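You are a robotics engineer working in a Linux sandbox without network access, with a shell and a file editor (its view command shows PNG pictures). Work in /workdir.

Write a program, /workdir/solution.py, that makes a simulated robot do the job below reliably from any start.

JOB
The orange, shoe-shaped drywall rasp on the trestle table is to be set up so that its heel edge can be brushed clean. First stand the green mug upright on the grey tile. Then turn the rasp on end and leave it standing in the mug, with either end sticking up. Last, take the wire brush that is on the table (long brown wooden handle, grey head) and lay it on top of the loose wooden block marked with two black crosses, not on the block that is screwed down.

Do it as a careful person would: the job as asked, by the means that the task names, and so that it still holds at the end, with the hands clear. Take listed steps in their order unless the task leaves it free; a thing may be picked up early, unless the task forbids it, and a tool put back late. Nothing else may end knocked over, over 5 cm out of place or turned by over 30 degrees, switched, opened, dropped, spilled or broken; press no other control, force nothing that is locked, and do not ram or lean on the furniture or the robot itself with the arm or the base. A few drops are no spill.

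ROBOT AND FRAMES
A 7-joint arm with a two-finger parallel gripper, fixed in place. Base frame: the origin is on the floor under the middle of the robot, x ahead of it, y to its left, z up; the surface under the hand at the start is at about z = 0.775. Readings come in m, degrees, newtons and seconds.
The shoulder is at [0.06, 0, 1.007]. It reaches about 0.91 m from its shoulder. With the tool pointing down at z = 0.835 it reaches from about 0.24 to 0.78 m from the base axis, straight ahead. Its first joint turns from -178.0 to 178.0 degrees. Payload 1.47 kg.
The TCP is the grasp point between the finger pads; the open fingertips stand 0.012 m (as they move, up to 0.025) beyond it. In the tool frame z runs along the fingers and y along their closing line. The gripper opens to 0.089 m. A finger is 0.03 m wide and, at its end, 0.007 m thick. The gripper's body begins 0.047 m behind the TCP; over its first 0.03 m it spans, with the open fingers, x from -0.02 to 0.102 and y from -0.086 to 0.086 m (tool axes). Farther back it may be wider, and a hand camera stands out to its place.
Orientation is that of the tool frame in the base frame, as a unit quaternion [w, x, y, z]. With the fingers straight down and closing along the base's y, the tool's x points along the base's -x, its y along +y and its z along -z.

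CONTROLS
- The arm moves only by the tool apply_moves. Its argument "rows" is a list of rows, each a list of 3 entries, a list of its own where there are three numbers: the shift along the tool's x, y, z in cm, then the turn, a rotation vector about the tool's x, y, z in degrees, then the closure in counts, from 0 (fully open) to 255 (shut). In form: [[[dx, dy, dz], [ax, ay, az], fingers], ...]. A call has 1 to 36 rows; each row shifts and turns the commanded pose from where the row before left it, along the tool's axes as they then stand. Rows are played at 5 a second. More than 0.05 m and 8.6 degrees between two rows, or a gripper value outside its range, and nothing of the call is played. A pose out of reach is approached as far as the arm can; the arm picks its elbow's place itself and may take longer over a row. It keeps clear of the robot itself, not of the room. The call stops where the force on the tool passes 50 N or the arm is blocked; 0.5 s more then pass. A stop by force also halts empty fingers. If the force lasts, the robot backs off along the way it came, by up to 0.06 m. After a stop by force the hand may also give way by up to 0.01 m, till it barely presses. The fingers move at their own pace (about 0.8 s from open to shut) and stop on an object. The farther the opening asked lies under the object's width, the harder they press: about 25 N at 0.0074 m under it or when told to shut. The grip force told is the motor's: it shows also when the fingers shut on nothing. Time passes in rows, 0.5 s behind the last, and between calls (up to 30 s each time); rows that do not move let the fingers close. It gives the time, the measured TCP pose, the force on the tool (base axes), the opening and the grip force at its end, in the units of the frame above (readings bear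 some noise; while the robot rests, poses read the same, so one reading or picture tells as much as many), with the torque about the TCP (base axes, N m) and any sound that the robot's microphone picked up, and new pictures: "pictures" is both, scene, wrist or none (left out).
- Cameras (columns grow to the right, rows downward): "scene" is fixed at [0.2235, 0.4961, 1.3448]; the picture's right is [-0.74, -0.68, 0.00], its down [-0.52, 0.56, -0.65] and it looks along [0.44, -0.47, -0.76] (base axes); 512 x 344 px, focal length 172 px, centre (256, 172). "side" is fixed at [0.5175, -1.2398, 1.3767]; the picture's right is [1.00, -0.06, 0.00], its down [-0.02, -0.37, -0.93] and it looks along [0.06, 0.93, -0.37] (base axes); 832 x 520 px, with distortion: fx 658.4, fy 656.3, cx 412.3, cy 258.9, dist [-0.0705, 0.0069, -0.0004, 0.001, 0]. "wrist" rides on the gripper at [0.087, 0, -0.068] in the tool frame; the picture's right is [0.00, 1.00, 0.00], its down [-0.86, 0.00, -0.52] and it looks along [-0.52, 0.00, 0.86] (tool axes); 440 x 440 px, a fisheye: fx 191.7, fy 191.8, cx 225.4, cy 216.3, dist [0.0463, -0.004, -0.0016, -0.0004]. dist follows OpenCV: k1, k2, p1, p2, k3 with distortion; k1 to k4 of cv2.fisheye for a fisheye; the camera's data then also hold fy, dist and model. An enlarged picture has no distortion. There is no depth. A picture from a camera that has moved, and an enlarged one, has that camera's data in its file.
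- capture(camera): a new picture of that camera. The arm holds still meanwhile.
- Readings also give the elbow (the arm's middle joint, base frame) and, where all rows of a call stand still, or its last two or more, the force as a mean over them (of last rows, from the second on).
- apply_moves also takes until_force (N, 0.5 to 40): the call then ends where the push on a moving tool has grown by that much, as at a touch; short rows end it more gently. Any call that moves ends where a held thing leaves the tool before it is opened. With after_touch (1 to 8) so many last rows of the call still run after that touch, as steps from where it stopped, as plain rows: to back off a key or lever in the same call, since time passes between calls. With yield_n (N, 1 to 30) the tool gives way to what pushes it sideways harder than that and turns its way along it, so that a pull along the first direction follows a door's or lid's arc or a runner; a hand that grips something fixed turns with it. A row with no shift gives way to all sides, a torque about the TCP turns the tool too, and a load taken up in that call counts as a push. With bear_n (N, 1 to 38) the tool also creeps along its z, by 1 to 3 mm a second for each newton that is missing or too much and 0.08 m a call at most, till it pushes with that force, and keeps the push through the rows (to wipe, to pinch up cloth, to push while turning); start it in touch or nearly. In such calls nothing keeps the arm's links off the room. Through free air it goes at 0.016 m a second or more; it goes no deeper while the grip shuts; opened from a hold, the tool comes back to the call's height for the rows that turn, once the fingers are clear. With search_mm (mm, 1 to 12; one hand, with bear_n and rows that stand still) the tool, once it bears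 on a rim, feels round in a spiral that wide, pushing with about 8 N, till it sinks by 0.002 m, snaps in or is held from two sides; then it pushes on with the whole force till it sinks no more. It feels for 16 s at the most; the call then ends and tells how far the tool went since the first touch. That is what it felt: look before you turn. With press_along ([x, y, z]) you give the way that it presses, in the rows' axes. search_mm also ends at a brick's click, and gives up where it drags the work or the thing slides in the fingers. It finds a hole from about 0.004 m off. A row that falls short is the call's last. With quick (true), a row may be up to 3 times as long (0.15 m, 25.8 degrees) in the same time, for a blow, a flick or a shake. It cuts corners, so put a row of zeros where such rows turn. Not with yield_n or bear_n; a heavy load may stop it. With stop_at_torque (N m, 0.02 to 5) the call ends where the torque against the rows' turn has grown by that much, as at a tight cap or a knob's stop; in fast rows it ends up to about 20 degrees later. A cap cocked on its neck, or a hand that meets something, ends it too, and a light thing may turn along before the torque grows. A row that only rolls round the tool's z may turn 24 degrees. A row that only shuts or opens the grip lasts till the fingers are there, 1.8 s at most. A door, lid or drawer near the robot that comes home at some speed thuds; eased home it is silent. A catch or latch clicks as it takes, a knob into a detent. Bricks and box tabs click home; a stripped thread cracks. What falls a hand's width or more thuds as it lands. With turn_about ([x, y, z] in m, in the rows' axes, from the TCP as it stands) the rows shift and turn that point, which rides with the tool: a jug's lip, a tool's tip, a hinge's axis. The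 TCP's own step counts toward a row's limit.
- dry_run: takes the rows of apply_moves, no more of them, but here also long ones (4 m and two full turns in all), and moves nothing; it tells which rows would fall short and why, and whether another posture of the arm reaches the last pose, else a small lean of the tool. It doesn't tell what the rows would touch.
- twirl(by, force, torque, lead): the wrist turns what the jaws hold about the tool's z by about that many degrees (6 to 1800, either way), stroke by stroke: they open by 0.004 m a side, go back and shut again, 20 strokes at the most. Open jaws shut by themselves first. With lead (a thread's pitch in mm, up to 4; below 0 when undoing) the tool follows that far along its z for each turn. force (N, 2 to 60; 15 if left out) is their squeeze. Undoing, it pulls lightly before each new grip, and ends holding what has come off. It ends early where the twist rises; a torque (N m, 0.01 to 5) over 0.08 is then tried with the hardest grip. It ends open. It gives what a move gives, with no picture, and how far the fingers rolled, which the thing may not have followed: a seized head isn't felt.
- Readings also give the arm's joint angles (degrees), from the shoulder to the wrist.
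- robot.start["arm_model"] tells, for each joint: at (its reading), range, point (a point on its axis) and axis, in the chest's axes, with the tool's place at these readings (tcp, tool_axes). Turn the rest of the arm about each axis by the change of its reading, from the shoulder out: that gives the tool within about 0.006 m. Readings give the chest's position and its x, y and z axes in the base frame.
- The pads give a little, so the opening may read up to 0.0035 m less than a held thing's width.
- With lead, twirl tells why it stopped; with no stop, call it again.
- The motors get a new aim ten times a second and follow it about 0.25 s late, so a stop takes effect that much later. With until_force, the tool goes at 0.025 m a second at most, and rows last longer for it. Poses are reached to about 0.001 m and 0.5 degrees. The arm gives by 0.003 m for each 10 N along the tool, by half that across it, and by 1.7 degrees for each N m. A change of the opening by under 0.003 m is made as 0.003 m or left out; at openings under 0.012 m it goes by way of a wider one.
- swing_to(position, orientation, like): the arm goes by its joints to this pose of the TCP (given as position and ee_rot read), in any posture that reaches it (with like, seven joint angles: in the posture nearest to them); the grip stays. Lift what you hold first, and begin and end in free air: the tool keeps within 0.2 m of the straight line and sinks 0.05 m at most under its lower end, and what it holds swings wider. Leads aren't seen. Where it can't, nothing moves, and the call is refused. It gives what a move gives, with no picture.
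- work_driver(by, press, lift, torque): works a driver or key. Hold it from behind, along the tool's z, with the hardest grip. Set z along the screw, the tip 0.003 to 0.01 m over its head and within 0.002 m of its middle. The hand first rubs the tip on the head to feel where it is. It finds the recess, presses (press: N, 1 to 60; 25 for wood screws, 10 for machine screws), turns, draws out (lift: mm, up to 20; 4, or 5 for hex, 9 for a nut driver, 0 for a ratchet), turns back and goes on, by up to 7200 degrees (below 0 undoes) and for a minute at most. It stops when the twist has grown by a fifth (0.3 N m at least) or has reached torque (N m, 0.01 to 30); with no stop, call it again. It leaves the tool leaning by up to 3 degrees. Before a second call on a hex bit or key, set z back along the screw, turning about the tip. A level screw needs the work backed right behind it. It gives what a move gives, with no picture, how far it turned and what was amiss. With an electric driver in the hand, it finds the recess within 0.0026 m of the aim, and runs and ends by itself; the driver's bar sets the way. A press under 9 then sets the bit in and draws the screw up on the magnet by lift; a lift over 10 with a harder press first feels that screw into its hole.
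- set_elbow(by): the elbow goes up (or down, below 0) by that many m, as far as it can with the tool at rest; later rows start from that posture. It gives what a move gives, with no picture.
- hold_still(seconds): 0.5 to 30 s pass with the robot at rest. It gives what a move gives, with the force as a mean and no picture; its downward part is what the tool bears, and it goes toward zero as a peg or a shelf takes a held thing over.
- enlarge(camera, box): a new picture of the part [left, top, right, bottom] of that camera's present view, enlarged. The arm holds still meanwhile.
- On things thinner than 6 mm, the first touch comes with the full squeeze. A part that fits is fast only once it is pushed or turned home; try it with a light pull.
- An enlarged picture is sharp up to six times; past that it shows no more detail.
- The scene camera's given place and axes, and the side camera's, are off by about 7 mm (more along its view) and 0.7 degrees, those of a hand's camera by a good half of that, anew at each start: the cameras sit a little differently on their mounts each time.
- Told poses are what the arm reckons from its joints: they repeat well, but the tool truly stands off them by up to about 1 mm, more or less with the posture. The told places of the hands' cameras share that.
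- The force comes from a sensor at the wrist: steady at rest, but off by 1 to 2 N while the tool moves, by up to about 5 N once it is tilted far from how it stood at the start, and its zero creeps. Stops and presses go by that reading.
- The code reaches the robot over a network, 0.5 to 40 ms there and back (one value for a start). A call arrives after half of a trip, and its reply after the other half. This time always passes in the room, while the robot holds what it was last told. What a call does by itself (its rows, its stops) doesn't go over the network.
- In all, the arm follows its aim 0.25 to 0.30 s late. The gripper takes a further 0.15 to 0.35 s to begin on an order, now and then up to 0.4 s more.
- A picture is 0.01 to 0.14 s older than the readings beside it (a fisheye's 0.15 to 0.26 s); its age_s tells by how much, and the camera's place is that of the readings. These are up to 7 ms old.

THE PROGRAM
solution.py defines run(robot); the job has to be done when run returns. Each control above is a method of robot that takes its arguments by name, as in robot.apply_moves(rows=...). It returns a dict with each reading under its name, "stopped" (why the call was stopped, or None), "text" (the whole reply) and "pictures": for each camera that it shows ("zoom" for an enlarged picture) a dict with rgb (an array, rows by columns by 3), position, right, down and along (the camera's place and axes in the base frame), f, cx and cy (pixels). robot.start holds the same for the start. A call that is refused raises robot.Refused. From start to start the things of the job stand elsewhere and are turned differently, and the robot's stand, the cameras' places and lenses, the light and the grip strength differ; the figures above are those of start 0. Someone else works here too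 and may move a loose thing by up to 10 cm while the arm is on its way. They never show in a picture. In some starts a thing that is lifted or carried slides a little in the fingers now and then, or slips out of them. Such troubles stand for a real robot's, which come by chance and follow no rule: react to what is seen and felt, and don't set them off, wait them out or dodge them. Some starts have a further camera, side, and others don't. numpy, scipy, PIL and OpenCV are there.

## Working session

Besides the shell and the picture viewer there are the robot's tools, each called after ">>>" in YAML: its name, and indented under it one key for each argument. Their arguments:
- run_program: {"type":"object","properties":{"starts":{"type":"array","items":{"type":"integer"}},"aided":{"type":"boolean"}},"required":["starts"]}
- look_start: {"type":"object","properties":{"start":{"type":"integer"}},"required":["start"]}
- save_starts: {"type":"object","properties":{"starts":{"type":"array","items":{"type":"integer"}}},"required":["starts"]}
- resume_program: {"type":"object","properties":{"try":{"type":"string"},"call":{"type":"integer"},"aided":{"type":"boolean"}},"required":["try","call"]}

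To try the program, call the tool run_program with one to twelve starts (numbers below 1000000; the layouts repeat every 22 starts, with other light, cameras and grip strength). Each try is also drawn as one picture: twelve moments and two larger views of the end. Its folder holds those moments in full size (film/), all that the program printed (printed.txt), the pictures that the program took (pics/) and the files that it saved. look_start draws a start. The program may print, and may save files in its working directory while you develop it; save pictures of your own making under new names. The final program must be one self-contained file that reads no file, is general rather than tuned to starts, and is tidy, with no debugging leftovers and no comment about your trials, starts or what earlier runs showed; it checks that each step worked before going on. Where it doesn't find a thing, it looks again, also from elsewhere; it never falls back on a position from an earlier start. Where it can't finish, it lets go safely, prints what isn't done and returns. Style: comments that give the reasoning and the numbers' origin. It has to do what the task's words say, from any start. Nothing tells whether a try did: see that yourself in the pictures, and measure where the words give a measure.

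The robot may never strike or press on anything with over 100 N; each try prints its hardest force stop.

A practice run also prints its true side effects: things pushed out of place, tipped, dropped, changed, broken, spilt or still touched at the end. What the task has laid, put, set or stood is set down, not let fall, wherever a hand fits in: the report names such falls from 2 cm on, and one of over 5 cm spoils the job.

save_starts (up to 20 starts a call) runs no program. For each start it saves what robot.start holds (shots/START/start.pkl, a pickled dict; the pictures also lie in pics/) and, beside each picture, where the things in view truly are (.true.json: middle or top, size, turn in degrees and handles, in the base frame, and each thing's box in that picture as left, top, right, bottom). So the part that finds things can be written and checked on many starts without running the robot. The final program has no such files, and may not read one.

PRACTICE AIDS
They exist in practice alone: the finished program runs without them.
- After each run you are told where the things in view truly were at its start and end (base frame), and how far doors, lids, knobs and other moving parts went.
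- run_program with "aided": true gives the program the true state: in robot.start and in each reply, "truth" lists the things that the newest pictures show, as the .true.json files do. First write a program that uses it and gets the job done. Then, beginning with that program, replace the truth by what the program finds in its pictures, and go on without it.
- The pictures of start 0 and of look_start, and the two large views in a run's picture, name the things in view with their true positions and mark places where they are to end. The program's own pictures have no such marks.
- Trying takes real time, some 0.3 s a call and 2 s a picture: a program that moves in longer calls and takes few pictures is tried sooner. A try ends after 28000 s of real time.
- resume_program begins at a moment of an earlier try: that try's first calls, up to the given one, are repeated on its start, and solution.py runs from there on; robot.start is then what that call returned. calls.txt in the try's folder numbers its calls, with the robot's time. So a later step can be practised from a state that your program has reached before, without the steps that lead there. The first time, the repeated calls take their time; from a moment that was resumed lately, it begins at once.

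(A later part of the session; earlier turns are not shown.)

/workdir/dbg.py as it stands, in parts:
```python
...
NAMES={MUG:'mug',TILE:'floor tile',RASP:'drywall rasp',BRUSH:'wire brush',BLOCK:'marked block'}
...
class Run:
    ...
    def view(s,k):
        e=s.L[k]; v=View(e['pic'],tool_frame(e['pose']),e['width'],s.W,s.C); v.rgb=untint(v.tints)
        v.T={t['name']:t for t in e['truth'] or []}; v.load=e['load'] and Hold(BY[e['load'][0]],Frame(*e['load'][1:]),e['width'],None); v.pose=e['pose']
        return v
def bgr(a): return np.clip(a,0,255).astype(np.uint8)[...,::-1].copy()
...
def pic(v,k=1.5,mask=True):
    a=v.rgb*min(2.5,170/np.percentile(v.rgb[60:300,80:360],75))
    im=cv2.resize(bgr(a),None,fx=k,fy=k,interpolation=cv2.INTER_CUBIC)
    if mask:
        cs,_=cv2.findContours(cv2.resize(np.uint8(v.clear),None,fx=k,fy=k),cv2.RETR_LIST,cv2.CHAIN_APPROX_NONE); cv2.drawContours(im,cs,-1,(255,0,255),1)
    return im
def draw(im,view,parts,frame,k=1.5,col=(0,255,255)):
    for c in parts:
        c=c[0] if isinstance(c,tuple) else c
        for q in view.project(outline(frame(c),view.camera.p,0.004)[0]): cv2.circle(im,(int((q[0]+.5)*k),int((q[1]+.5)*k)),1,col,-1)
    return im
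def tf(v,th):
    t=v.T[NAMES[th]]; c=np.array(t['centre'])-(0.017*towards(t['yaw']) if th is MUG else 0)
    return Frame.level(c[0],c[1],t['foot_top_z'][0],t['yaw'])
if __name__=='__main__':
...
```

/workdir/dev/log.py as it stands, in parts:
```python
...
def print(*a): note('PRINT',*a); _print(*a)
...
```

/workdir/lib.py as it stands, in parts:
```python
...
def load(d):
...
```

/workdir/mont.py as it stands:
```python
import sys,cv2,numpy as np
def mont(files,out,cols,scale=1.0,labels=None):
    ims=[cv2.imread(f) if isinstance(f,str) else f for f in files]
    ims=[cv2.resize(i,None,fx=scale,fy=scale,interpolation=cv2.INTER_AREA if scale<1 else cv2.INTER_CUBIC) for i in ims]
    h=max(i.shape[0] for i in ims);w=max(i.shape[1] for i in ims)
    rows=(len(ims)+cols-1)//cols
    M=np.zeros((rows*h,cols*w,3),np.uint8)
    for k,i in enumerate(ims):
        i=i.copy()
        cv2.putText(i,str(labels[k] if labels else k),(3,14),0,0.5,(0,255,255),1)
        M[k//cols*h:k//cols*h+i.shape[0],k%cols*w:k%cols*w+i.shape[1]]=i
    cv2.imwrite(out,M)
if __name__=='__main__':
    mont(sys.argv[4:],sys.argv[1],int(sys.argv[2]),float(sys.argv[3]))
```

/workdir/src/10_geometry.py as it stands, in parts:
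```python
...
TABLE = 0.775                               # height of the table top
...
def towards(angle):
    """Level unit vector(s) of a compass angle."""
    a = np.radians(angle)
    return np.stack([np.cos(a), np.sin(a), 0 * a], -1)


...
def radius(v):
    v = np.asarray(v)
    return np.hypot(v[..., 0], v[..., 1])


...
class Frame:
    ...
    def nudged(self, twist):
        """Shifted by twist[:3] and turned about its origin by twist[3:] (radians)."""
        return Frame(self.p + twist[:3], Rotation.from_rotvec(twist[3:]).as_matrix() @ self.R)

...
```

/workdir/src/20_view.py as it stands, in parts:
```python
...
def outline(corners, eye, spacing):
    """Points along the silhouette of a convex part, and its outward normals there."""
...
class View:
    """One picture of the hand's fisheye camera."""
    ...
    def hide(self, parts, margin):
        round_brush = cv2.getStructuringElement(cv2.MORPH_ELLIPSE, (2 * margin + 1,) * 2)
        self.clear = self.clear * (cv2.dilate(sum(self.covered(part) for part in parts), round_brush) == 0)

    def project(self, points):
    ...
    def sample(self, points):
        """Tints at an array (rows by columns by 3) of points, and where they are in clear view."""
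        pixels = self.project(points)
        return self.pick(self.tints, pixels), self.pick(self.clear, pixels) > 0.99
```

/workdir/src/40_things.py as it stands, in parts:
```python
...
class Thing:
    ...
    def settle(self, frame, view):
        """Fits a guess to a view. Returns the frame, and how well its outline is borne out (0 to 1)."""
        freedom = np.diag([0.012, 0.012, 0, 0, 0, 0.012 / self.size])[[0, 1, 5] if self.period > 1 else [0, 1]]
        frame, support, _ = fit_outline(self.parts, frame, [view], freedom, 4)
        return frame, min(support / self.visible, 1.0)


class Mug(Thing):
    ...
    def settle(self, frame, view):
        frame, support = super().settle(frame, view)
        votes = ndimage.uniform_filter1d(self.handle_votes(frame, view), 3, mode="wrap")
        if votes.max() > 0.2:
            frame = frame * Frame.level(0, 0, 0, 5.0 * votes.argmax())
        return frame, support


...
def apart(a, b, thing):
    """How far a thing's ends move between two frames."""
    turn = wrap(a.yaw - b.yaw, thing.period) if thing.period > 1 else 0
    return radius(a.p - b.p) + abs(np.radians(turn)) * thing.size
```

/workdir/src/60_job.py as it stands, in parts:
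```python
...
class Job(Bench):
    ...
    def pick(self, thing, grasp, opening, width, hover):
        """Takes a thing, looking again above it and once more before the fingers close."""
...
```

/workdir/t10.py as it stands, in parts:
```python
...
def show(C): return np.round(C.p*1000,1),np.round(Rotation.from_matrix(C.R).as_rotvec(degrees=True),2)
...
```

```bash
cd /workdir && for s in 0 6; do echo == $s; grep -v 'dry ok' runs/009_start$s/notes.txt | tail -n +7 | cut -c1-200 ; done
```

```text
== 0
[c62 v29] choose [0.518, 0.0911, 0.85, 39.9766, 15.0, 0.0] 0.0231
[c66 v30] spot mug F([520.6, 103.4, 775.0] rv[0.0, 0.0, 165.0]) 0.2167 ERR [67.3, 17.8] 91.0 tilt 0
[c67 v30] PRINT stand_mug: the mug is no longer where it was
[c69 v31] spot mug F([453.6, 85.8, 775.0] rv[0.0, 0.0, 75.0]) 0.9604 ERR [0.3, 0.1] 1.0 tilt 0
[c77 v35] spot mug F([453.6, 85.8, 775.0] rv[0.0, 0.0, 75.0]) 1.0000 ERR [0.3, 0.1] 1.0 tilt 0
[c77 v35] choose [0.4536, 0.0858, 0.85, 40.708, 15.0, 0.0] 0.0231
[c81 v36] spot mug F([452.3, 87.1, 775.0] rv[0.0, 0.0, 75.0]) 1.0000 ERR [-1.0, 1.5] 1.0 tilt 0
[c83 v37] spot mug F([452.3, 85.8, 775.0] rv[0.0, 0.0, 75.0]) 0.7446 ERR [-1.0, 0.1] 1.0 tilt 0
[c84 v37] grip {'stopped': None, 't': 150.0, 'wrist_force': [1.1, -1.4, 0.4], 'torque': [0.08, -0.04, 0.01], 'width': 0.0789, 'finger_force': 24.5, 'joint angles': [37.4, -9.7, -27.5, 152.6, 8.1, 23.1
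[c85 v37] inhand apply_moves t=151.6 d(tool)=[1.0, 1.0, 1.0] tilt 0 vs 0 foot 0.809 w 0.0789 F [0.0, -0.5, -3.2] T [0.08, 0.0, 0.02]
[c85 v37] choose [0.4629, 0.6248, 0.859, 55.7318, 15.1639, -0.1118] 0.0241
[c87 v37] inhand apply_moves t=159.8 d(tool)=[1.0, 0.0, 1.0] tilt 0 vs 0 foot 0.823 w 0.0789 F [0.2, -0.7, -3.3] T [0.11, 0.03, 0.03]
[c88 v37] inhand apply_moves t=160.6 d(tool)=[1.0, 0.0, 1.0] tilt 0 vs 0 foot 0.823 w 0.0789 F [0.1, -0.7, -3.3] T [0.1, 0.0, 0.02]
[c89 v38] hold mugF([-20.5, 0.0, 72.2] rv[-166.3, 51.3, -22.1]) believed F([461.1, 623.9, 824.4] rv[-0.0, -0.1, 90.2]) TRUE [0.462, 0.642, 0.871] yaw 89.0 tilt 0
[c89 v38] spot tile F([477.4, 622.3, 775.0] rv[0.0, 0.0, 0.8]) 1.0000 ERR [-0.6, 2.3] 0.8 tilt 0
[c90 v38] inhand apply_moves t=163.2 d(tool)=[1.0, 1.0, 2.0] tilt 0 vs 0 foot 0.791 w 0.0789 F [-0.3, -0.7, -3.0] T [0.09, -0.05, 0.01]
[c91 v38] STOP t: 165.1 | position: [0.4631, 0.6252, 0.8601] | ee_rot: [-0.063, 0.875, 0.464, 0.119] | wrist_force: [0.3, -0.5, -1.7] | torque: [0.11, 0.05, 0.03] | width: 0.0789 | finger_force: 24.6 
[c91 v38] inhand apply_moves t=165.1 d(tool)=[1.0, 1.0, 1.0] tilt 0 vs 0 foot 0.784 w 0.0789 F [0.3, -0.5, -1.7] T [0.11, 0.05, 0.03]
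[c91 v38] touch True [0.0002, 0.0004, 0.0011, 0.1395, 0.3199, 0.1013] {'stopped': "stopped in row 7: the force on the tool changed by as much as was asked; the commanded pose now lies on the row's lin
[c95 v39] spot mug F([462.1, 626.6, 784.0] rv[0.2, -0.3, 85.1]) 1.0000 ERR [-0.4, 1.5] -2.9 tilt 0
[c97 v40] spot rasp F([647.9, 603.1, 775.0] rv[0.0, 0.0, 21.8]) 1.0000 ERR [-1.1, 1.1] 0.8 tilt 0
[c97 v40] choose [0.5959, 0.5823, 0.8108, 21.827, 25.0, 0.0] 0.0180
[c101 v41] spot rasp F([648.6, 603.8, 775.0] rv[0.0, 0.0, 21.6]) 1.0000 ERR [-0.4, 1.8] 0.6 tilt 0
[c103 v42] spot rasp F([648.6, 604.1, 775.0] rv[0.0, 0.0, 21.3]) 0.9096 ERR [-0.4, 2.1] 0.3 tilt 0
[c104 v42] grip {'stopped': None, 't': 184.0, 'wrist_force': [0.0, -0.2, -0.2], 'torque': [0.0, 0.0, 0.01], 'width': 0.0383, 'finger_force': 24.5, 'joint angles': [55.4, 65.2, -11.7, 50.8, -2.7, 43.0,
[c105 v42] inhand apply_moves t=185.6 d(tool)=[0.0, 1.0, -1.0] tilt 0 vs 0 foot 0.812 w 0.0383 F [-0.1, -0.2, -1.6] T [0.01, 0.03, 0.01]
[c105 v42] choose [0.4685, 0.6155, 0.9185, -60.0, -65.2868, 0.0] 0.0211
[c107 v42] inhand apply_moves t=193.1 d(tool)=[3.0, 1.0, -2.0] tilt 90 vs 90 foot 0.896 w 0.0383 F [-0.4, -0.2, -1.1] T [-0.01, -0.08, -0.07]
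[c108 v43] hold raspF([36.3, -0.0, 56.1] rv[175.8, -0.0, 38.5]) believed F([450.9, 646.8, 967.4] rv[46.8, 80.6, -46.8]) TRUE [0.463, 0.624, 0.966] yaw 60.0 tilt 90
[c108 v43] spot mug F([462.1, 626.6, 784.0] rv[0.2, -0.3, 85.1]) 0.9500 ERR [-0.4, 1.5] -2.9 tilt 0
[c109 v43] inhand apply_moves t=198.3 d(tool)=[2.0, 1.0, -2.0] tilt 90 vs 90 foot 0.798 w 0.0383 F [-0.2, -0.4, -1.5] T [0.04, -0.04, -0.06]
[c110 v43] STOP t: 200.3 | position: [0.4686, 0.6161, 0.9188] | ee_rot: [-0.272, 0.727, -0.421, -0.469] | wrist_force: [-0.2, -0.1, -0.2] | torque: [0.14, -0.01, -0.04] | width: 0.0383 | finger_force:
[c110 v43] inhand apply_moves t=200.3 d(tool)=[2.0, 0.0, -2.0] tilt 90 vs 90 foot 0.791 w 0.0383 F [-0.2, -0.1, -0.2] T [0.14, -0.01, -0.04]
[c110 v43] touch True [0.0001, 0.0006, 0.0003, -0.1714, -0.3863, 0.0338] {'stopped': "stopped in row 7: the force on the tool changed by as much as was asked; the commanded pose now lies on the row's 
[c115 v44] spot mug F([462.1, 627.9, 784.0] rv[0.2, -0.3, 90.1]) 0.6869 ERR [-1.4, 3.9] 2.1 tilt 0
[c115 v44] orange 0.1944
[c117 v45] spot marked block F([901.1, -62.1, 775.0] rv[0.0, 0.0, 85.2]) 0.8185 ERR [1.1, 1.9] 0.2 tilt 0
[c125 v49] spot marked block F([899.1, -63.1, 775.0] rv[0.0, 0.0, 84.5]) 0.7943 ERR [-0.9, 0.9] -0.5 tilt 0
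[c127 v50] spot brush F([423.3, -312.5, 775.0] rv[0.0, 0.0, 95.2]) 1.0000 ERR [2.3, -1.5] 0.2 tilt 0
[c135 v54] spot brush F([423.3, -312.5, 775.0] rv[0.0, 0.0, 95.2]) 0.9941 ERR [2.3, -1.5] 0.2 tilt 0
[c135 v54] choose [0.4212, -0.2885, 0.8068, -84.8009, 39.0, 0.0] 0.0493
[c139 v55] spot brush F([422.4, -308.9, 775.0] rv[0.0, 0.0, 95.2]) 0.9665 ERR [1.4, 2.1] 0.2 tilt 0
[c141 v56] spot brush F([422.1, -307.9, 775.0] rv[0.0, 0.0, 95.3]) 0.9520 ERR [1.1, 3.1] 0.3 tilt 0
[c142 v56] grip {'stopped': None, 't': 263.1, 'wrist_force': [-0.2, -0.7, -0.1], 'torque': [0.07, 0.01, 0.0], 'width': 0.022, 'finger_force': 24.7, 'joint angles': [-17.8, 9.9, -13.2, 140.8, -81.5, 29
[c143 v56] inhand apply_moves t=264.7 d(tool)=[2.0, 1.0, 2.0] tilt 0 vs 0 foot 0.811 w 0.022 F [0.0, -0.5, -1.4] T [0.0, 0.01, -0.01]
[c143 v56] choose [0.8791, -0.0489, 0.844, 14.5113, 39.1277, 0.0] 0.0317
[c145 v56] inhand apply_moves t=272.6 d(tool)=[1.0, 1.0, 2.0] tilt 0 vs 0 foot 0.862 w 0.022 F [-0.5, -0.4, -1.4] T [0.07, -0.1, 0.03]
[c146 v57] hold brushF([-2.0, 0.0, 38.4] rv[-0.0, 140.9, -0.0]) believed F([900.1, -42.9, 864.3] rv[0.1, 0.2, -165.6]) TRUE [0.902, -0.043, 0.876] yaw -165.0 tilt 0
[c146 v57] spot marked block F([902.1, -62.1, 775.0] rv[0.0, 0.0, 85.2]) 0.7949 ERR [2.1, 1.9] 0.2 tilt 0
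[c147 v57] inhand apply_moves t=275.6 d(tool)=[0.0, -0.0, 3.0] tilt 0 vs 0 foot 0.819 w 0.022 F [-0.4, -0.3, -1.2] T [0.04, -0.06, 0.03]
[c148 v57] STOP t: 277.5 | position: [0.8799, -0.0489, 0.8458] | ee_rot: [-0.043, 0.934, 0.12, 0.334] | wrist_force: [-0.4, -0.2, -0.2] | torque: [0.02, -0.07, 0.01] | width: 0.022 | finger_force: 25.
[c148 v57] inhand apply_moves t=277.5 d(tool)=[0.0, 0.0, 3.0] tilt 0 vs 0 foot 0.813 w 0.022 F [-0.4, -0.2, -0.2] T [0.02, -0.07, 0.01]
[c148 v57] touch True [0.0008, -0.0, 0.0018, 0.1346, 0.2278, 0.0094] {'stopped': "stopped in row 7: the force on the tool changed by as much as was asked; the commanded pose now lies on the row's line
[c152 v58] spot brush F([905.4, -41.0, 813.0] rv[0.3, 0.1, -165.4]) 0.8031 ERR [1.4, 2.0] -0.4 tilt 0
== 6
[c60 v28] choose [0.3718, -0.1437, 0.85, -21.1363, 15.0, 0.0] 0.0240
[c64 v29] spot mug F([371.8, -143.7, 775.0] rv[0.0, 0.0, 5.0]) 1.0000 ERR [-0.2, -2.1] 3.0 tilt 0
[c66 v30] spot mug F([372.4, -143.4, 775.0] rv[0.0, 0.0, 5.0]) 0.9676 ERR [0.4, -1.8] 3.0 tilt 0
[c67 v30] grip {'stopped': None, 't': 125.1, 'wrist_force': [1.8, -0.9, 1.6], 'torque': [0.07, 0.21, 0.03], 'width': 0.0775, 'finger_force': 28.0, 'joint angles': [0.3, -24.4, -30.5, 164.2, -24.7, 24.
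[c68 v30] inhand apply_moves t=126.6 d(tool)=[-1.0, 1.0, 1.0] tilt 1 vs 1 foot 0.807 w 0.0775 F [0.9, -0.6, -2.4] T [0.09, 0.16, 0.02]
[c68 v30] choose [0.5303, -0.0394, 0.8594, -6.3657, 14.5991, 0.0658] 0.0219
[c70 v30] inhand apply_moves t=129.9 d(tool)=[-1.0, -0.0, 1.0] tilt 0 vs 0 foot 0.822 w 0.0775 F [0.8, -0.3, -2.6] T [0.03, 0.13, 0.02]
[c71 v31] hold mugF([-17.8, -0.0, 73.3] rv[-170.8, 40.0, -21.9]) believed F([531.7, -38.7, 823.4] rv[0.3, -0.1, 20.1]) TRUE [0.547, -0.033, 0.87] yaw 17.0 tilt 0
[c71 v31] spot tile F([532.5, -39.2, 775.0] rv[0.0, 0.0, 28.5]) 0.9878 ERR [0.5, -1.2] -0.5 tilt 0
[c72 v31] inhand apply_moves t=132.5 d(tool)=[-0.0, 1.0, 1.0] tilt 0 vs 0 foot 0.791 w 0.0775 F [0.7, -0.3, -2.6] T [0.03, 0.14, 0.02]
[c73 v31] STOP t: 134.2 | position: [0.5299, -0.0393, 0.8607] | ee_rot: [0.008, 0.99, -0.054, 0.128] | wrist_force: [0.6, -0.3, -1.5] | torque: [0.04, 0.15, 0.01] | width: 0.0775 | finger_force: 27.8 
[c73 v31] inhand apply_moves t=134.2 d(tool)=[-0.0, 0.0, 1.0] tilt 0 vs 0 foot 0.784 w 0.0775 F [0.6, -0.3, -1.5] T [0.04, 0.15, 0.01]
[c73 v31] touch True [-0.0004, 0.0001, 0.0013, 0.1065, 0.1414, -0.1814] {'stopped': "stopped in row 6: the force on the tool changed by as much as was asked; the commanded pose now lies on the row's l
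[c77 v32] spot mug F([529.4, -40.3, 784.0] rv[-0.2, -0.1, 15.1]) 1.0000 ERR [-1.4, -1.3] -1.9 tilt 0
[c79 v33] spot rasp F([861.7, 5.2, 775.0] rv[0.0, 0.0, 134.0]) 1.0000 ERR [-1.3, -0.8] -0.0 tilt 0
[c79 v33] choose [0.8218, 0.0467, 0.811, -46.037, 35.0, 0.0] 0.0139
[c83 v34] spot rasp F([863.4, 5.6, 775.0] rv[0.0, 0.0, 134.0]) 1.0000 ERR [0.4, -0.4] -0.0 tilt 0
[c85 v35] spot rasp F([864.4, 4.6, 775.0] rv[0.0, 0.0, 134.0]) 1.0000 ERR [1.4, -1.4] -0.0 tilt 0
[c86 v35] grip {'stopped': None, 't': 155.2, 'wrist_force': [1.4, -1.6, 1.0], 'torque': [0.23, 0.22, -0.02], 'width': 0.0384, 'finger_force': 26.7, 'joint angles': [32.1, 66.0, -40.3, 63.6, 7.4, 39.7,
[c87 v35] inhand apply_moves t=156.8 d(tool)=[-2.0, -1.0, -1.0] tilt 1 vs 1 foot 0.809 w 0.0384 F [2.0, -2.0, -0.3] T [0.35, 0.35, 0.0]
[c87 v35] choose [0.5272, -0.0524, 0.9209, -100.0, -54.8292, 0.0] 0.0224
[c89 v35] STOP t: 159.1 | position: [0.7573, 0.025, 0.9235] | ee_rot: [0.063, 0.867, -0.483, 0.11] | wrist_force: [0.9, -0.7, 0.3] | torque: [0.09, 0.15, -0.01] | width: 0.0281 | finger_force: 0.1 | j
[c89 v35] inhand apply_moves t=159.1 d(tool)=[-36.0, -6.0, 90.0] tilt 93 vs 21 foot 0.773 w 0.0281 F [0.9, -0.7, 0.3] T [0.09, 0.15, -0.01]
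[c89 v35] PRINT stand_rasp: the rasp slipped out of the fingers
[c91 v36] spot rasp F([783.0, -6.1, 775.0] rv[0.0, 0.0, 141.1]) 0.7822 ERR [-0.0, -1.1] 0.1 tilt 93
[c99 v40] spot rasp F([782.0, -5.1, 775.0] rv[0.0, 0.0, 141.9]) 0.7508 ERR [-1.0, -0.1] 0.9 tilt 93
[c99 v40] choose [0.7412, 0.0269, 0.811, -38.1247, 30.0, 0.0] 0.0229
[c103 v41] spot rasp F([782.6, -6.7, 775.0] rv[0.0, 0.0, 142.1]) 0.7031 ERR [-0.4, -1.7] 1.1 tilt 93
[c105 v42] spot rasp F([786.6, -8.7, 775.0] rv[0.0, 0.0, 142.4]) 0.5688 ERR [3.6, -3.7] 1.4 tilt 93
[c106 v42] PRINT stand_rasp: the rasp is no longer where it was
[c108 v43] spot rasp F([782.7, -5.9, 775.0] rv[0.0, 0.0, 141.3]) 0.7765 ERR [-0.3, -0.9] 0.3 tilt 93
[c108 v43] choose [0.7423, 0.0265, 0.811, -38.6704, 30.0, 0.0] 0.0229
[c112 v44] spot rasp F([782.4, -6.6, 775.0] rv[0.0, 0.0, 141.4]) 0.6966 ERR [-0.6, -1.6] 0.4 tilt 93
[c113 v44] PRINT stand_rasp: the rasp is no longer where it was
[c115 v45] spot rasp F([782.7, -6.5, 775.0] rv[0.0, 0.0, 141.3]) 0.7621 ERR [-0.3, -1.5] 0.3 tilt 93
[c115 v45] choose [0.7423, 0.0259, 0.811, -38.6704, 30.0, 0.0] 0.0229
[c119 v46] spot rasp F([782.4, -6.9, 775.0] rv[0.0, 0.0, 141.3]) 0.6609 ERR [-0.6, -1.9] 0.3 tilt 93
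[c120 v46] PRINT stand_rasp: the rasp is no longer where it was
```

View /workdir/runs/009_start0/film.png

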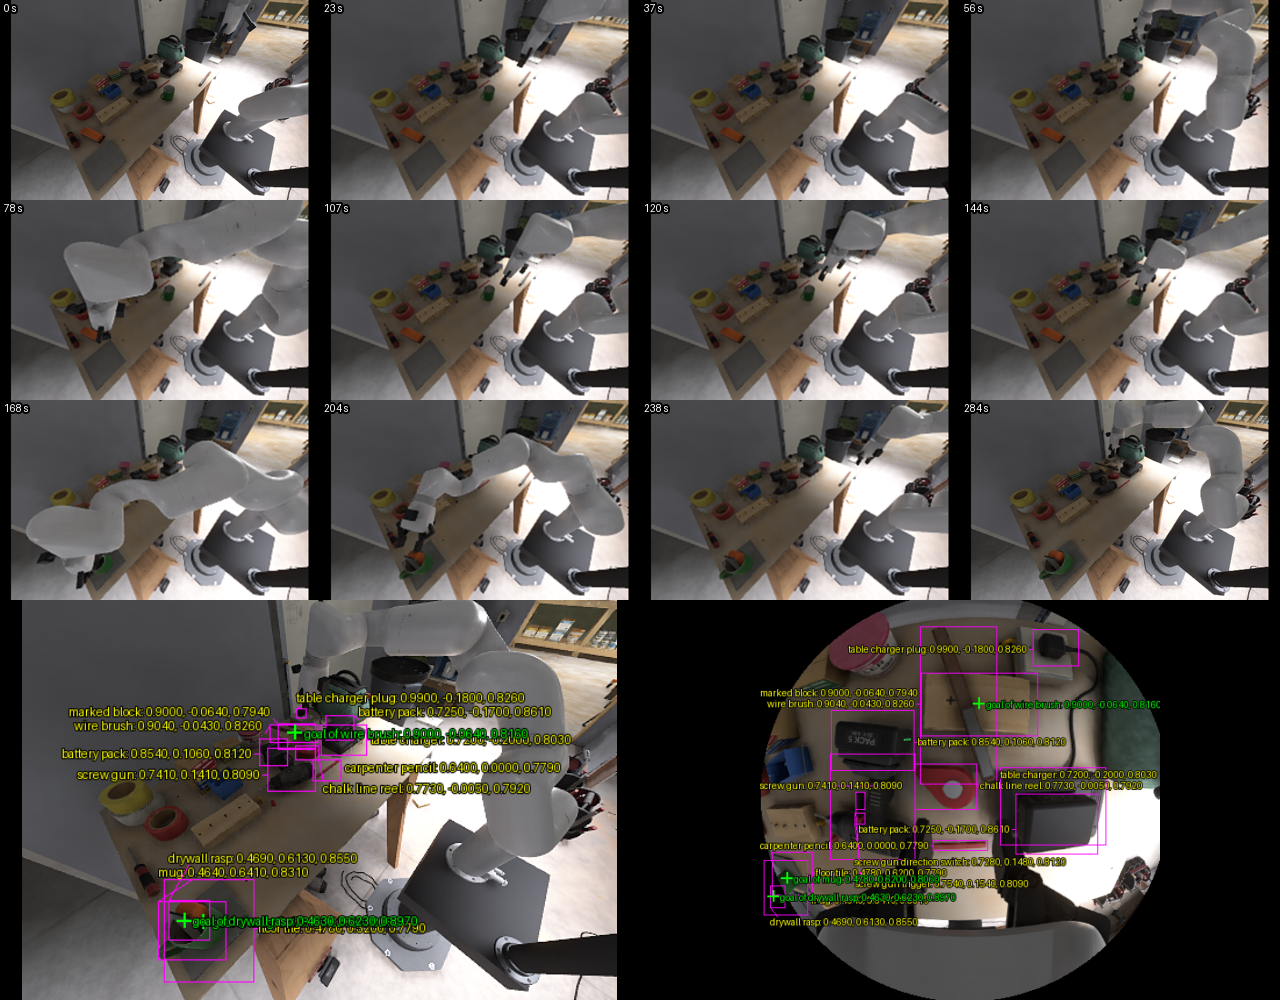

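```bash
cd /workdir && for s in 1 3 5 7; do echo == $s; grep -v 'dry ok' runs/009_start$s/notes.txt | tail -n +7 | head -9| cut -c1-150 ; done; echo == 2;  grep -v 'dry ok' runs/009_start2/notes.txt | grep -A5 -m1 'v3[0-9]\] spot rasp' | cut -c1-330; grep -v 'dry ok' runs/009_start2/notes.txt | tail -5 | cut -c1-330; echo == 4; grep -E 'block|choose' runs/009_start4/notes.txt | head -14 | cut -c1-150
```

```text
== 1
[c61 v29] choose [0.2392, -0.3079, 0.85, -22.156, 15.0, 0.0] 0.0231
[c65 v30] spot mug F([240.2, -307.5, 775.0] rv[0.0, 0.0, 20.0]) 0.8802 ERR [0.4, 1.4] 3.0 tilt 0
[c67 v31] spot mug F([240.1, -307.8, 775.0] rv[0.0, 0.0, 20.0]) 0.6217 ERR [0.3, 1.2] 3.0 tilt 0
[c68 v31] PRINT stand_mug: the mug is no longer where it was
[c70 v32] spot mug F([240.2, -307.5, 775.0] rv[0.0, 0.0, 20.0]) 0.9710 ERR [0.4, 1.4] 3.0 tilt 0
[c70 v32] choose [0.2402, -0.3075, 0.85, -12.0101, 15.0, 0.0] 0.0228
[c74 v33] spot mug F([239.9, -307.2, 775.0] rv[0.0, 0.0, 20.0]) 0.8738 ERR [0.1, 1.8] 3.0 tilt 0
[c76 v34] spot mug F([239.9, -307.5, 775.0] rv[0.0, 0.0, 20.0]) 0.6157 ERR [0.1, 1.4] 3.0 tilt 0
[c77 v34] PRINT stand_mug: the mug is no longer where it was
== 3
[c64 v30] choose [0.3825, -0.3268, 0.85, -40.5095, 15.0, 0.0] 0.0240
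[c68 v31] spot mug F([388.7, -313.9, 775.0] rv[0.0, 0.0, -15.0]) 0.1312 ERR [-69.5, -17.1] -146.0 tilt 0
[c69 v31] PRINT stand_mug: the mug is no longer where it was
[c71 v32] spot mug F([458.5, -296.8, 775.0] rv[0.0, 0.0, 130.0]) 1.0000 ERR [0.3, 0.1] -1.0 tilt 0
[c79 v36] spot mug F([459.5, -297.1, 775.0] rv[0.0, 0.0, 130.0]) 1.0000 ERR [1.3, -0.3] -1.0 tilt 0
[c79 v36] choose [0.4595, -0.2971, 0.85, -32.8877, 15.0, 0.0] 0.0240
[c83 v37] spot mug F([459.8, -298.4, 775.0] rv[0.0, 0.0, 0.0]) 0.8519 ERR [1.7, -1.6] -131.0 tilt 0
[c85 v38] spot mug F([459.5, -299.8, 775.0] rv[0.0, 0.0, 0.0]) 0.6229 ERR [1.3, -2.9] -131.0 tilt 0
[c86 v38] PRINT stand_mug: the mug is no longer where it was
== 5
[c62 v29] choose [0.5133, 0.1858, 0.85, 19.9017, 15.0, 0.0] 0.0240
[c66 v30] spot mug F([514.3, 185.8, 775.0] rv[0.0, 0.0, 0.0]) 0.7967 ERR [0.3, 0.9] 177.0 tilt 0
[c68 v31] spot mug F([514.7, 185.6, 775.0] rv[0.0, 0.0, 0.0]) 0.5145 ERR [0.7, 0.7] 177.0 tilt 0
[c69 v31] PRINT stand_mug: the mug is no longer where it was
[c71 v32] spot mug F([513.3, 185.8, 775.0] rv[0.0, 0.0, 180.0]) 1.0000 ERR [-0.7, 0.9] -3.0 tilt 0
[c71 v32] choose [0.5133, 0.1858, 0.85, 19.9017, 15.0, 0.0] 0.0240
[c75 v33] spot mug F([513.9, 186.2, 775.0] rv[-0.0, -0.0, -175.0]) 0.8179 ERR [-0.0, 1.3] 2.0 tilt 0
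[c77 v34] spot mug F([514.5, 186.6, 775.0] rv[-0.0, -0.0, -175.0]) 0.5467 ERR [0.5, 1.7] 2.0 tilt 0
[c78 v34] PRINT stand_mug: the mug is no longer where it was
== 7
[c59 v28] choose [0.4063, 0.2185, 0.85, 28.2749, 15.0, 0.0] 0.0240
[c63 v29] spot mug F([417.0, 206.7, 775.0] rv[0.0, 0.0, 10.0]) 0.0875 ERR [-75.3, -60.0] 122.0 tilt 0
[c64 v29] PRINT stand_mug: the mug is no longer where it was
[c66 v30] spot mug F([492.6, 267.2, 775.0] rv[-0.0, -0.0, -110.0]) 1.0000 ERR [0.2, 0.4] 2.0 tilt 0
[c74 v34] spot mug F([492.6, 267.2, 775.0] rv[-0.0, -0.0, -115.0]) 1.0000 ERR [0.2, 0.4] -3.0 tilt 0
[c74 v34] choose [0.4926, 0.2672, 0.85, 28.4757, 15.0, 0.0] 0.0240
[c78 v35] spot mug F([493.3, 267.5, 775.0] rv[-0.0, -0.0, -115.0]) 0.8963 ERR [0.9, 0.8] -3.0 tilt 0
[c80 v36] spot mug F([493.7, 267.6, 775.0] rv[0.0, 0.0, 0.0]) 0.5539 ERR [1.3, 0.9] 112.0 tilt 0
[c81 v36] PRINT stand_mug: the mug is no longer where it was
== 2
[c82 v35] spot rasp F([793.5, -26.3, 775.0] rv[0.0, 0.0, 32.7]) 1.0000 ERR [1.5, 0.7] -0.3 tilt 0
[c82 v35] choose [0.7499, -0.0543, 0.811, 32.7404, 30.0, 0.0] -0.0020
[c86 v36] spot rasp F([793.5, -26.0, 775.0] rv[0.0, 0.0, 32.5]) 1.0000 ERR [1.5, 1.0] -0.5 tilt 0
[c87 v36] STOP t: 149.9 | position: [0.7498, -0.0542, 0.8286] | ee_rot: [-0.073, 0.928, 0.271, 0.246] | wrist_force: [0.4, 0.2, 0.7] | torque: [-0.04, 0.05, 0.03] | width: 0.0545 | finger_force: 0.0 | joint angles: [-151.7, -53.3, 128.1, 88.3, 80.0, 54.7, -86.3] | elbow: [0.303, 0.084, 1.156] | joints allow a turn about the tool
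[c88 v36] PRINT stand_rasp: a finger touched something beside the rasp
[c90 v37] spot rasp F([793.5, -27.0, 775.0] rv[0.0, 0.0, 32.5]) 1.0000 ERR [1.5, 0.0] -0.5 tilt 0
[c106 v41] spot rasp F([793.5, -27.0, 775.0] rv[0.0, 0.0, 32.5]) 1.0000 ERR [1.5, 0.0] -0.5 tilt 0
[c106 v41] choose [0.7498, -0.0548, 0.811, 32.4676, 30.0, 0.0] -0.0020
[c110 v42] spot rasp F([793.5, -26.0, 775.0] rv[0.0, 0.0, 32.5]) 1.0000 ERR [1.5, 1.0] -0.5 tilt 0
[c111 v42] STOP t: 186.7 | position: [0.7494, -0.0545, 0.8282] | ee_rot: [-0.072, 0.927, 0.272, 0.25] | wrist_force: [0.2, 0.5, 0.5] | torque: [-0.07, 0.07, 0.04] | width: 0.0545 | finger_force: 0.0 | joint angles: [-151.5, -53.2, 128.0, 88.7, 80.8, 54.5, -87.0] | elbow: [0.303, 0.085, 1.157] | joints allow a turn about the tool
[c112 v42] PRINT stand_rasp: a finger touched something beside the rasp
== 4
[c60 v28] choose [0.4075, -0.1802, 0.85, -43.8575, 15.0, 0.0] 0.0234
[c68 v30] choose [0.7093, 0.0767, 0.8598, 5.9273, 14.7489, 0.0179] 0.0220
[c79 v33] choose [0.8626, -0.0024, 0.8108, -40.5803, 40.0, 0.0] 0.0037
[c87 v35] choose [0.7097, 0.0637, 0.9105, -90.0, -50.0973, 0.0] 0.0225
[c98 v38] spot marked block F([587.5, -678.4, 775.0] rv[0.0, 0.0, 143.5]) 0.7661 ERR [5.5, 2.6] 0.5 tilt 0
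[c106 v42] spot marked block F([587.1, -679.1, 775.0] rv[0.0, 0.0, 143.5]) 0.7345 ERR [5.1, 1.9] 0.5 tilt 0
[c116 v47] choose [0.141, -0.4892, 0.8061, -78.8099, 46.0, 0.0] 0.0457
[c124 v49] choose [0.5682, -0.6651, 0.8433, -36.5218, 46.0854, 0.0] 0.0281
[c127 v50] spot marked block F([586.6, -678.4, 775.0] rv[0.0, 0.0, 140.6]) 0.5210 ERR [4.6, 2.6] -2.4 tilt 0
[c129 v51] spot marked block F([587.5, -679.4, 775.0] rv[0.0, 0.0, 143.2]) 0.6609 ERR [5.5, 1.6] 0.2 tilt 0
[c131 v52] spot marked block F([583.1, -684.1, 775.0] rv[0.0, 0.0, 140.6]) 0.7765 ERR [1.1, -3.1] -2.4 tilt 0
[c131 v52] choose [0.5659, -0.6683, 0.8433, -59.3866, 46.0854, -0.0] 0.0293
[c134 v53] spot marked block F([570.5, -694.9, 775.0] rv[0.0, 0.0, 134.8]) 0.0000 ERR [-11.5, -13.9] -8.2 tilt 0
[c136 v54] spot marked block F([587.1, -679.1, 775.0] rv[0.0, 0.0, 143.5]) 0.7600 ERR [5.1, 1.9] 0.5 tilt 0
```

```bash
cd /workdir && cat > show.py <<'E'
# python3 show.py RUN:k,k:thing ...   draws the true outline
from dbg import *
out=[];lab=[]
for a in sys.argv[1:]:
    r,ks,n=a.split(':'); R=Run(r); th=[t for t in THINGS if n in t.name][0]
    for k in ks.split(','):
        v=R.view(int(k)); im=pic(v,1.2)
        if NAMES[th] in v.T: draw(im,v,th.parts,tf(v,th),1.2)
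        out.append(im); lab.append(f'{r} {k}')
mont(out,'v/a.png',min(len(out),3 if len(out)<7 else 4),1 if len(out)<7 else .8,lab)
E
python3 show.py 009_start5:31:mug 009_start7:36:mug 009_start2:36:rasp 009_start4:50,51,53:block
```

```text
(no output)
```

View /workdir/v/a.png

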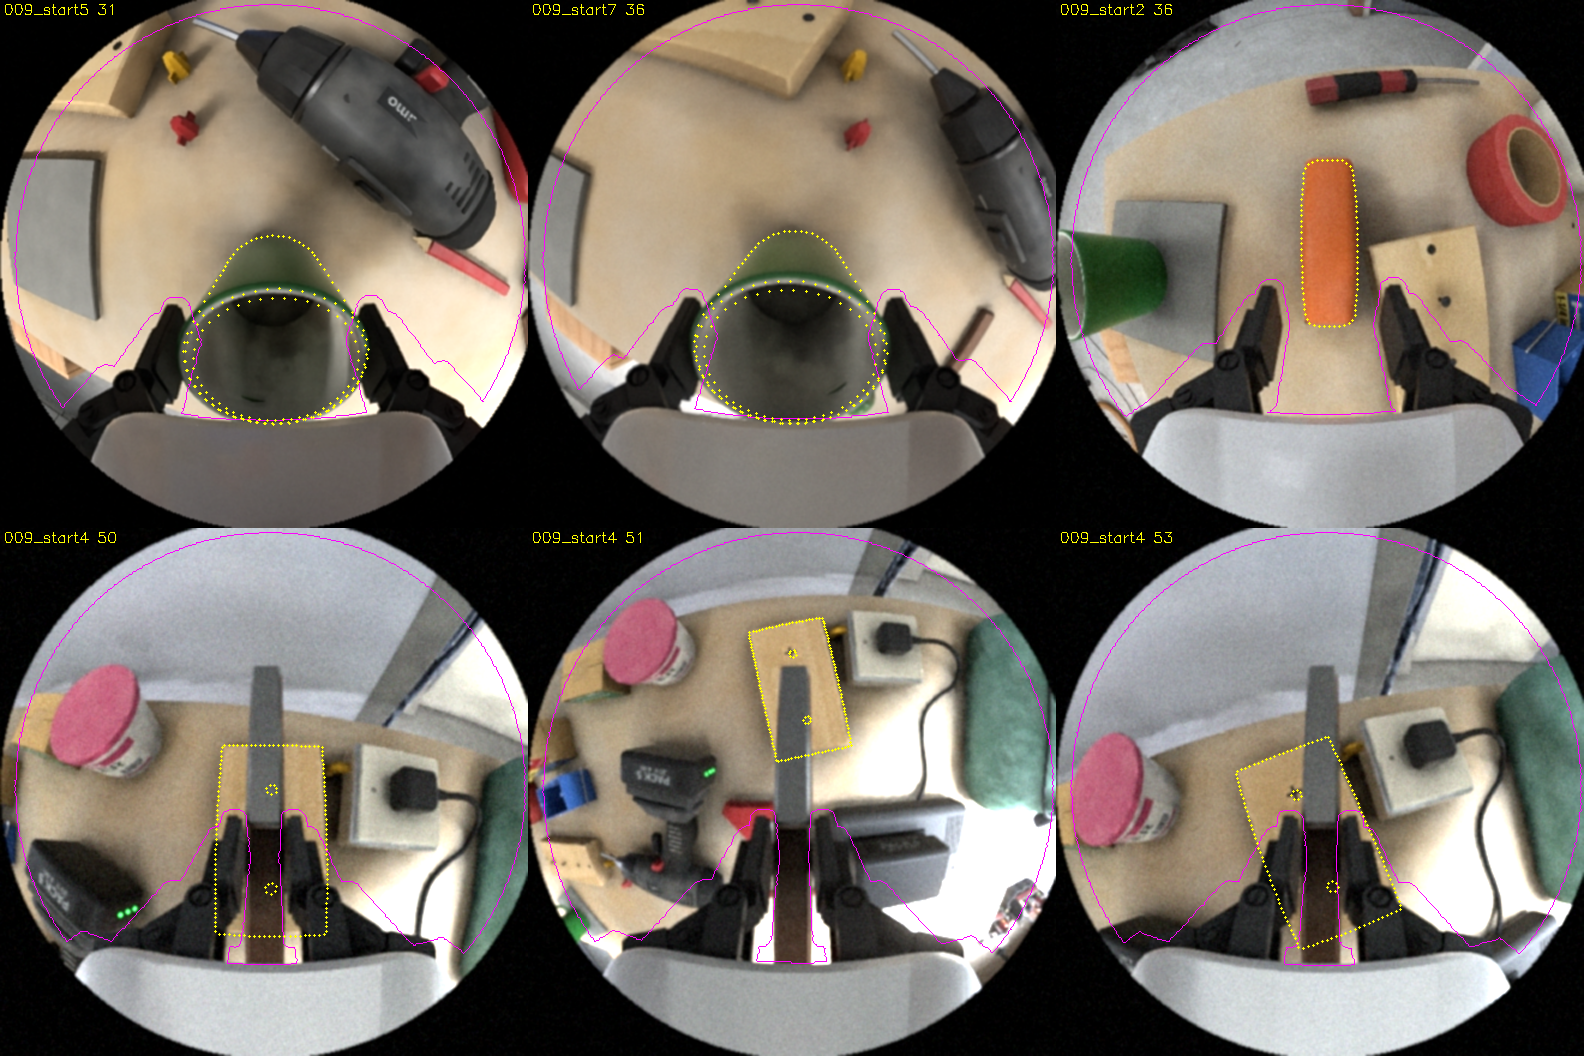

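```bash
cd /workdir && cat > t22.py <<'E'
import dbg
from dbg import *
import sys
def make(n_along,n_across):
    def edge_profiles(parts, frame, view, span):
        steps = np.arange(-span - 2, span + 2.1, 0.5)
        eye = view.camera.p
        for corners, contrast in parts:
            corners = frame(corners)
            points, normals = outline(corners, eye, 3 * np.linalg.norm(corners.mean(0) - eye) / view.focal[0])
            if len(points):
                pixel = np.linalg.norm(points - eye, axis=1) / view.focal[0]
                tint, clear = view.sample(points[:, None] + (normals * pixel[:, None])[:, None] * steps[:, None])
                sh=tint@contrast
                if n_across: sh=ndimage.uniform_filter1d(sh,n_across,axis=1)
                ok=(clear[:, :-8] & clear[:, 8:])
                step=(sh[:,1:-7]-sh[:,7:-1] if not n_across else sh[:,:-8]-sh[:,8:])
                step=np.tanh(step)*ok
                if n_along>1 and len(points)>12: step=ndimage.uniform_filter1d(step,n_along,axis=0,mode='wrap')
                step=np.maximum(step,0)
                shown = clear[:, len(steps) // 2]
                yield points[shown], (normals / pixel[:, None])[shown], step[shown]
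    return edge_profiles
data=[]
for r in [f'009_start{s}' for s in range(8)]+[f'008_start{s}' for s in (0,2,5,9)]:
    R=Run(r); cnt={}
    for k in range(14,len(R.L)):
        e=R.L[k]; T={t['name']:t for t in e['truth']}
        for th in THINGS:
            t=T.get(NAMES[th])
            if not t or t['tilt']>3 or (e['load'] and e['load'][0]==th.name) or t['foot_top_z'][0]>0.816: continue
            d=np.linalg.norm(np.array(t['centre'])-e['pose'][:3])
            kind='close' if d<0.075 else 'hover' if d<0.15 else 'above' if radius(np.array(t['centre'])-e['pic']['position'])<0.1 and d>0.18 else None
            if e['load'] and kind: kind+='L'
            if not kind or cnt.get((th,kind),0)>=2: continue
            cnt[th,kind]=cnt.get((th,kind),0)+1
            v=R.view(k)
            if v.load: v.hide([(v.tool*v.load.frame)(s) for s in v.load.thing.solids],6)
            data.append((th,kind,v,tf(v,th)))
print(len(data))
for cfg in [(1,0),(5,0),(5,3)]:
    dbg.edge_profiles=make(*cfg); rng=np.random.default_rng(0); res={}
    for th,kind,v,F in data:
        g,s=th.settle(F.nudged(np.r_[rng.normal(0,.0015,2),0,0,0,0]),v)
        neg=[]
        for _ in range(3):
            O=F.nudged(np.r_[towards(rng.uniform(0,360))*rng.uniform(.03,.1),0,0,rng.normal(0,.15)])
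            h,u=th.settle(O,v); neg.append(u if apart(h,O,th)<0.012 else 0)
        res.setdefault((th.name,kind),[]).append((s,apart(g,F,th),max(neg)))
    print(cfg)
    for key in sorted(res):
        a=np.array(res[key]); print('  ',key,len(a),'true min/med',a[:,0].min().round(2),np.median(a[:,0]).round(2),'err max',(a[:,1].max()*1000).round(1),'neg max',a[:,2].max().round(2))
E
time python3 t22.py
```

```text
148
(1, 0)
   ('brush', 'above') 6 true min/med 0.87 0.96 err max 4.5 neg max 0.0
   ('brush', 'close') 3 true min/med 0.84 0.91 err max 10.0 neg max 0.02
   ('brush', 'hover') 3 true min/med 0.83 0.85 err max 3.2 neg max 0.14
   ('marked block', 'above') 4 true min/med 0.84 0.85 err max 6.4 neg max 0.16
   ('marked block', 'aboveL') 2 true min/med 0.68 0.74 err max 6.3 neg max 0.11
   ('marked block', 'hoverL') 3 true min/med 0.45 0.52 err max 30.5 neg max 0.11
   ('mug', 'above') 24 true min/med 0.91 0.99 err max 3.4 neg max 0.49
   ('mug', 'close') 13 true min/med 0.54 0.65 err max 3.1 neg max 0.33
   ('mug', 'hover') 20 true min/med 0.78 0.93 err max 18.5 neg max 0.35
   ('rasp', 'above') 23 true min/med 0.99 1.0 err max 3.6 neg max 0.06
   ('rasp', 'close') 5 true min/med 0.86 0.92 err max 2.6 neg max 0.19
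   ('rasp', 'hover') 7 true min/med 0.98 1.0 err max 3.0 neg max 0.0
   ('tile', 'above') 24 true min/med 0.94 1.0 err max 3.5 neg max 0.35
   ('tile', 'aboveL') 3 true min/med 0.42 0.51 err max 22.3 neg max 0.53
   ('tile', 'hover') 3 true min/med 0.94 0.98 err max 4.4 neg max 0.0
   ('tile', 'hoverL') 5 true min/med 0.95 0.99 err max 3.4 neg max 0.0
(5, 0)
   ('brush', 'above') 6 true min/med 0.87 0.99 err max 4.5 neg max 0.0
   ('brush', 'close') 3 true min/med 0.84 0.94 err max 10.0 neg max 0.02
   ('brush', 'hover') 3 true min/med 0.86 0.88 err max 3.2 neg max 0.16
   ('marked block', 'above') 4 true min/med 0.87 0.88 err max 6.9 neg max 0.13
   ('marked block', 'aboveL') 2 true min/med 0.75 0.81 err max 6.3 neg max 0.07
   ('marked block', 'hoverL') 3 true min/med 0.47 0.6 err max 30.7 neg max 0.11
   ('mug', 'above') 24 true min/med 0.91 1.0 err max 3.4 neg max 0.47
   ('mug', 'close') 13 true min/med 0.54 0.62 err max 3.1 neg max 0.37
   ('mug', 'hover') 20 true min/med 0.76 0.93 err max 18.8 neg max 0.33
   ('rasp', 'above') 23 true min/med 1.0 1.0 err max 3.6 neg max 0.03
   ('rasp', 'close') 5 true min/med 0.86 0.92 err max 2.6 neg max 0.17
   ('rasp', 'hover') 7 true min/med 1.0 1.0 err max 3.0 neg max 0.0
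   ('tile', 'above') 24 true min/med 0.96 1.0 err max 3.5 neg max 0.38
   ('tile', 'aboveL') 3 true min/med 0.46 0.49 err max 16.8 neg max 0.0
   ('tile', 'hover') 3 true min/med 0.98 1.0 err max 4.4 neg max 0.0
   ('tile', 'hoverL') 5 true min/med 0.97 1.0 err max 3.4 neg max 0.0
(5, 3)
   ('brush', 'above') 6 true min/med 0.87 0.97 err max 6.3 neg max 0.0
   ('brush', 'close') 3 true min/med 0.85 0.95 err max 10.0 neg max 0.02
   ('brush', 'hover') 3 true min/med 0.9 0.91 err max 2.9 neg max 0.0
   ('marked block', 'above') 4 true min/med 0.92 0.95 err max 8.0 neg max 0.0
   ('marked block', 'aboveL') 2 true min/med 0.86 0.87 err max 6.3 neg max 0.09
   ('marked block', 'hoverL') 3 true min/med 0.53 0.65 err max 31.1 neg max 0.05
   ('mug', 'above') 24 true min/med 0.87 1.0 err max 3.4 neg max 0.57
   ('mug', 'close') 13 true min/med 0.7 0.81 err max 2.9 neg max 0.37
   ('mug', 'hover') 20 true min/med 0.82 1.0 err max 18.8 neg max 0.38
   ('rasp', 'above') 23 true min/med 1.0 1.0 err max 2.9 neg max 0.08
   ('rasp', 'close') 5 true min/med 0.92 0.96 err max 2.6 neg max 0.22
   ('rasp', 'hover') 7 true min/med 1.0 1.0 err max 2.7 neg max 0.0
   ('tile', 'above') 24 true min/med 0.96 1.0 err max 3.5 neg max 0.43
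   ('tile', 'aboveL') 3 true min/med 0.61 0.69 err max 18.2 neg max 0.68
   ('tile', 'hover') 3 true min/med 1.0 1.0 err max 4.2 neg max 0.0
   ('tile', 'hoverL') 5 true min/med 0.98 1.0 err max 3.3 neg max 0.0
real	0m25.073s
user	0m32.108s
sys	0m1.409s
```

```bash
cd /workdir && cat rel.py; python3 rel.py 009_start0 009_start4 009_start2; cat > t23.py <<'E'
from dbg import *
R=Run('009_start4'); out=[]
b=np.array([0.582,-0.681]); o=towards(-45); l=towards(45)
for k in (38,40,42):
  v=R.view(k)
  for z in (0.0,TABLE):
    s=0.6 if z==0 else 0.3
    P=np.array([[np.r_[b,z]+o*a+l*c for c in np.linspace(s,-s,400)] for a in np.linspace(s,-s,400)])
    im=bgr(View.pick(np.float32(v.rgb),v.project(P))*1.3)
    for d in np.arange(0,s,0.05): y=int(200-d/s*200); cv2.line(im,(0,y),(20,y),(0,0,255),1); cv2.putText(im,f'{d:.2f}',(22,y+4),0,0.35,(0,0,255))
    out.append(im)
mont(out[0::2]+out[1::2],'v/b.png',3,1)
E
python3 t23.py
```

```text
from dbg import *
out=[]
for r in sys.argv[1:]:
    R=Run(r); h,k=R.relief.heights,R.relief.known; ij=np.argwhere(k); a,b=ij.min(0),ij.max(0)
    im=hcol(h)*k[...,None]; out.append(im[a[0]:b[0],a[1]:b[1]][::-1,::-1].copy())
mont(out,'v/a.png',min(len(out),2 if len(out)<5 else 3),1.5 if len(out)<5 else 1,sys.argv[1:])
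```

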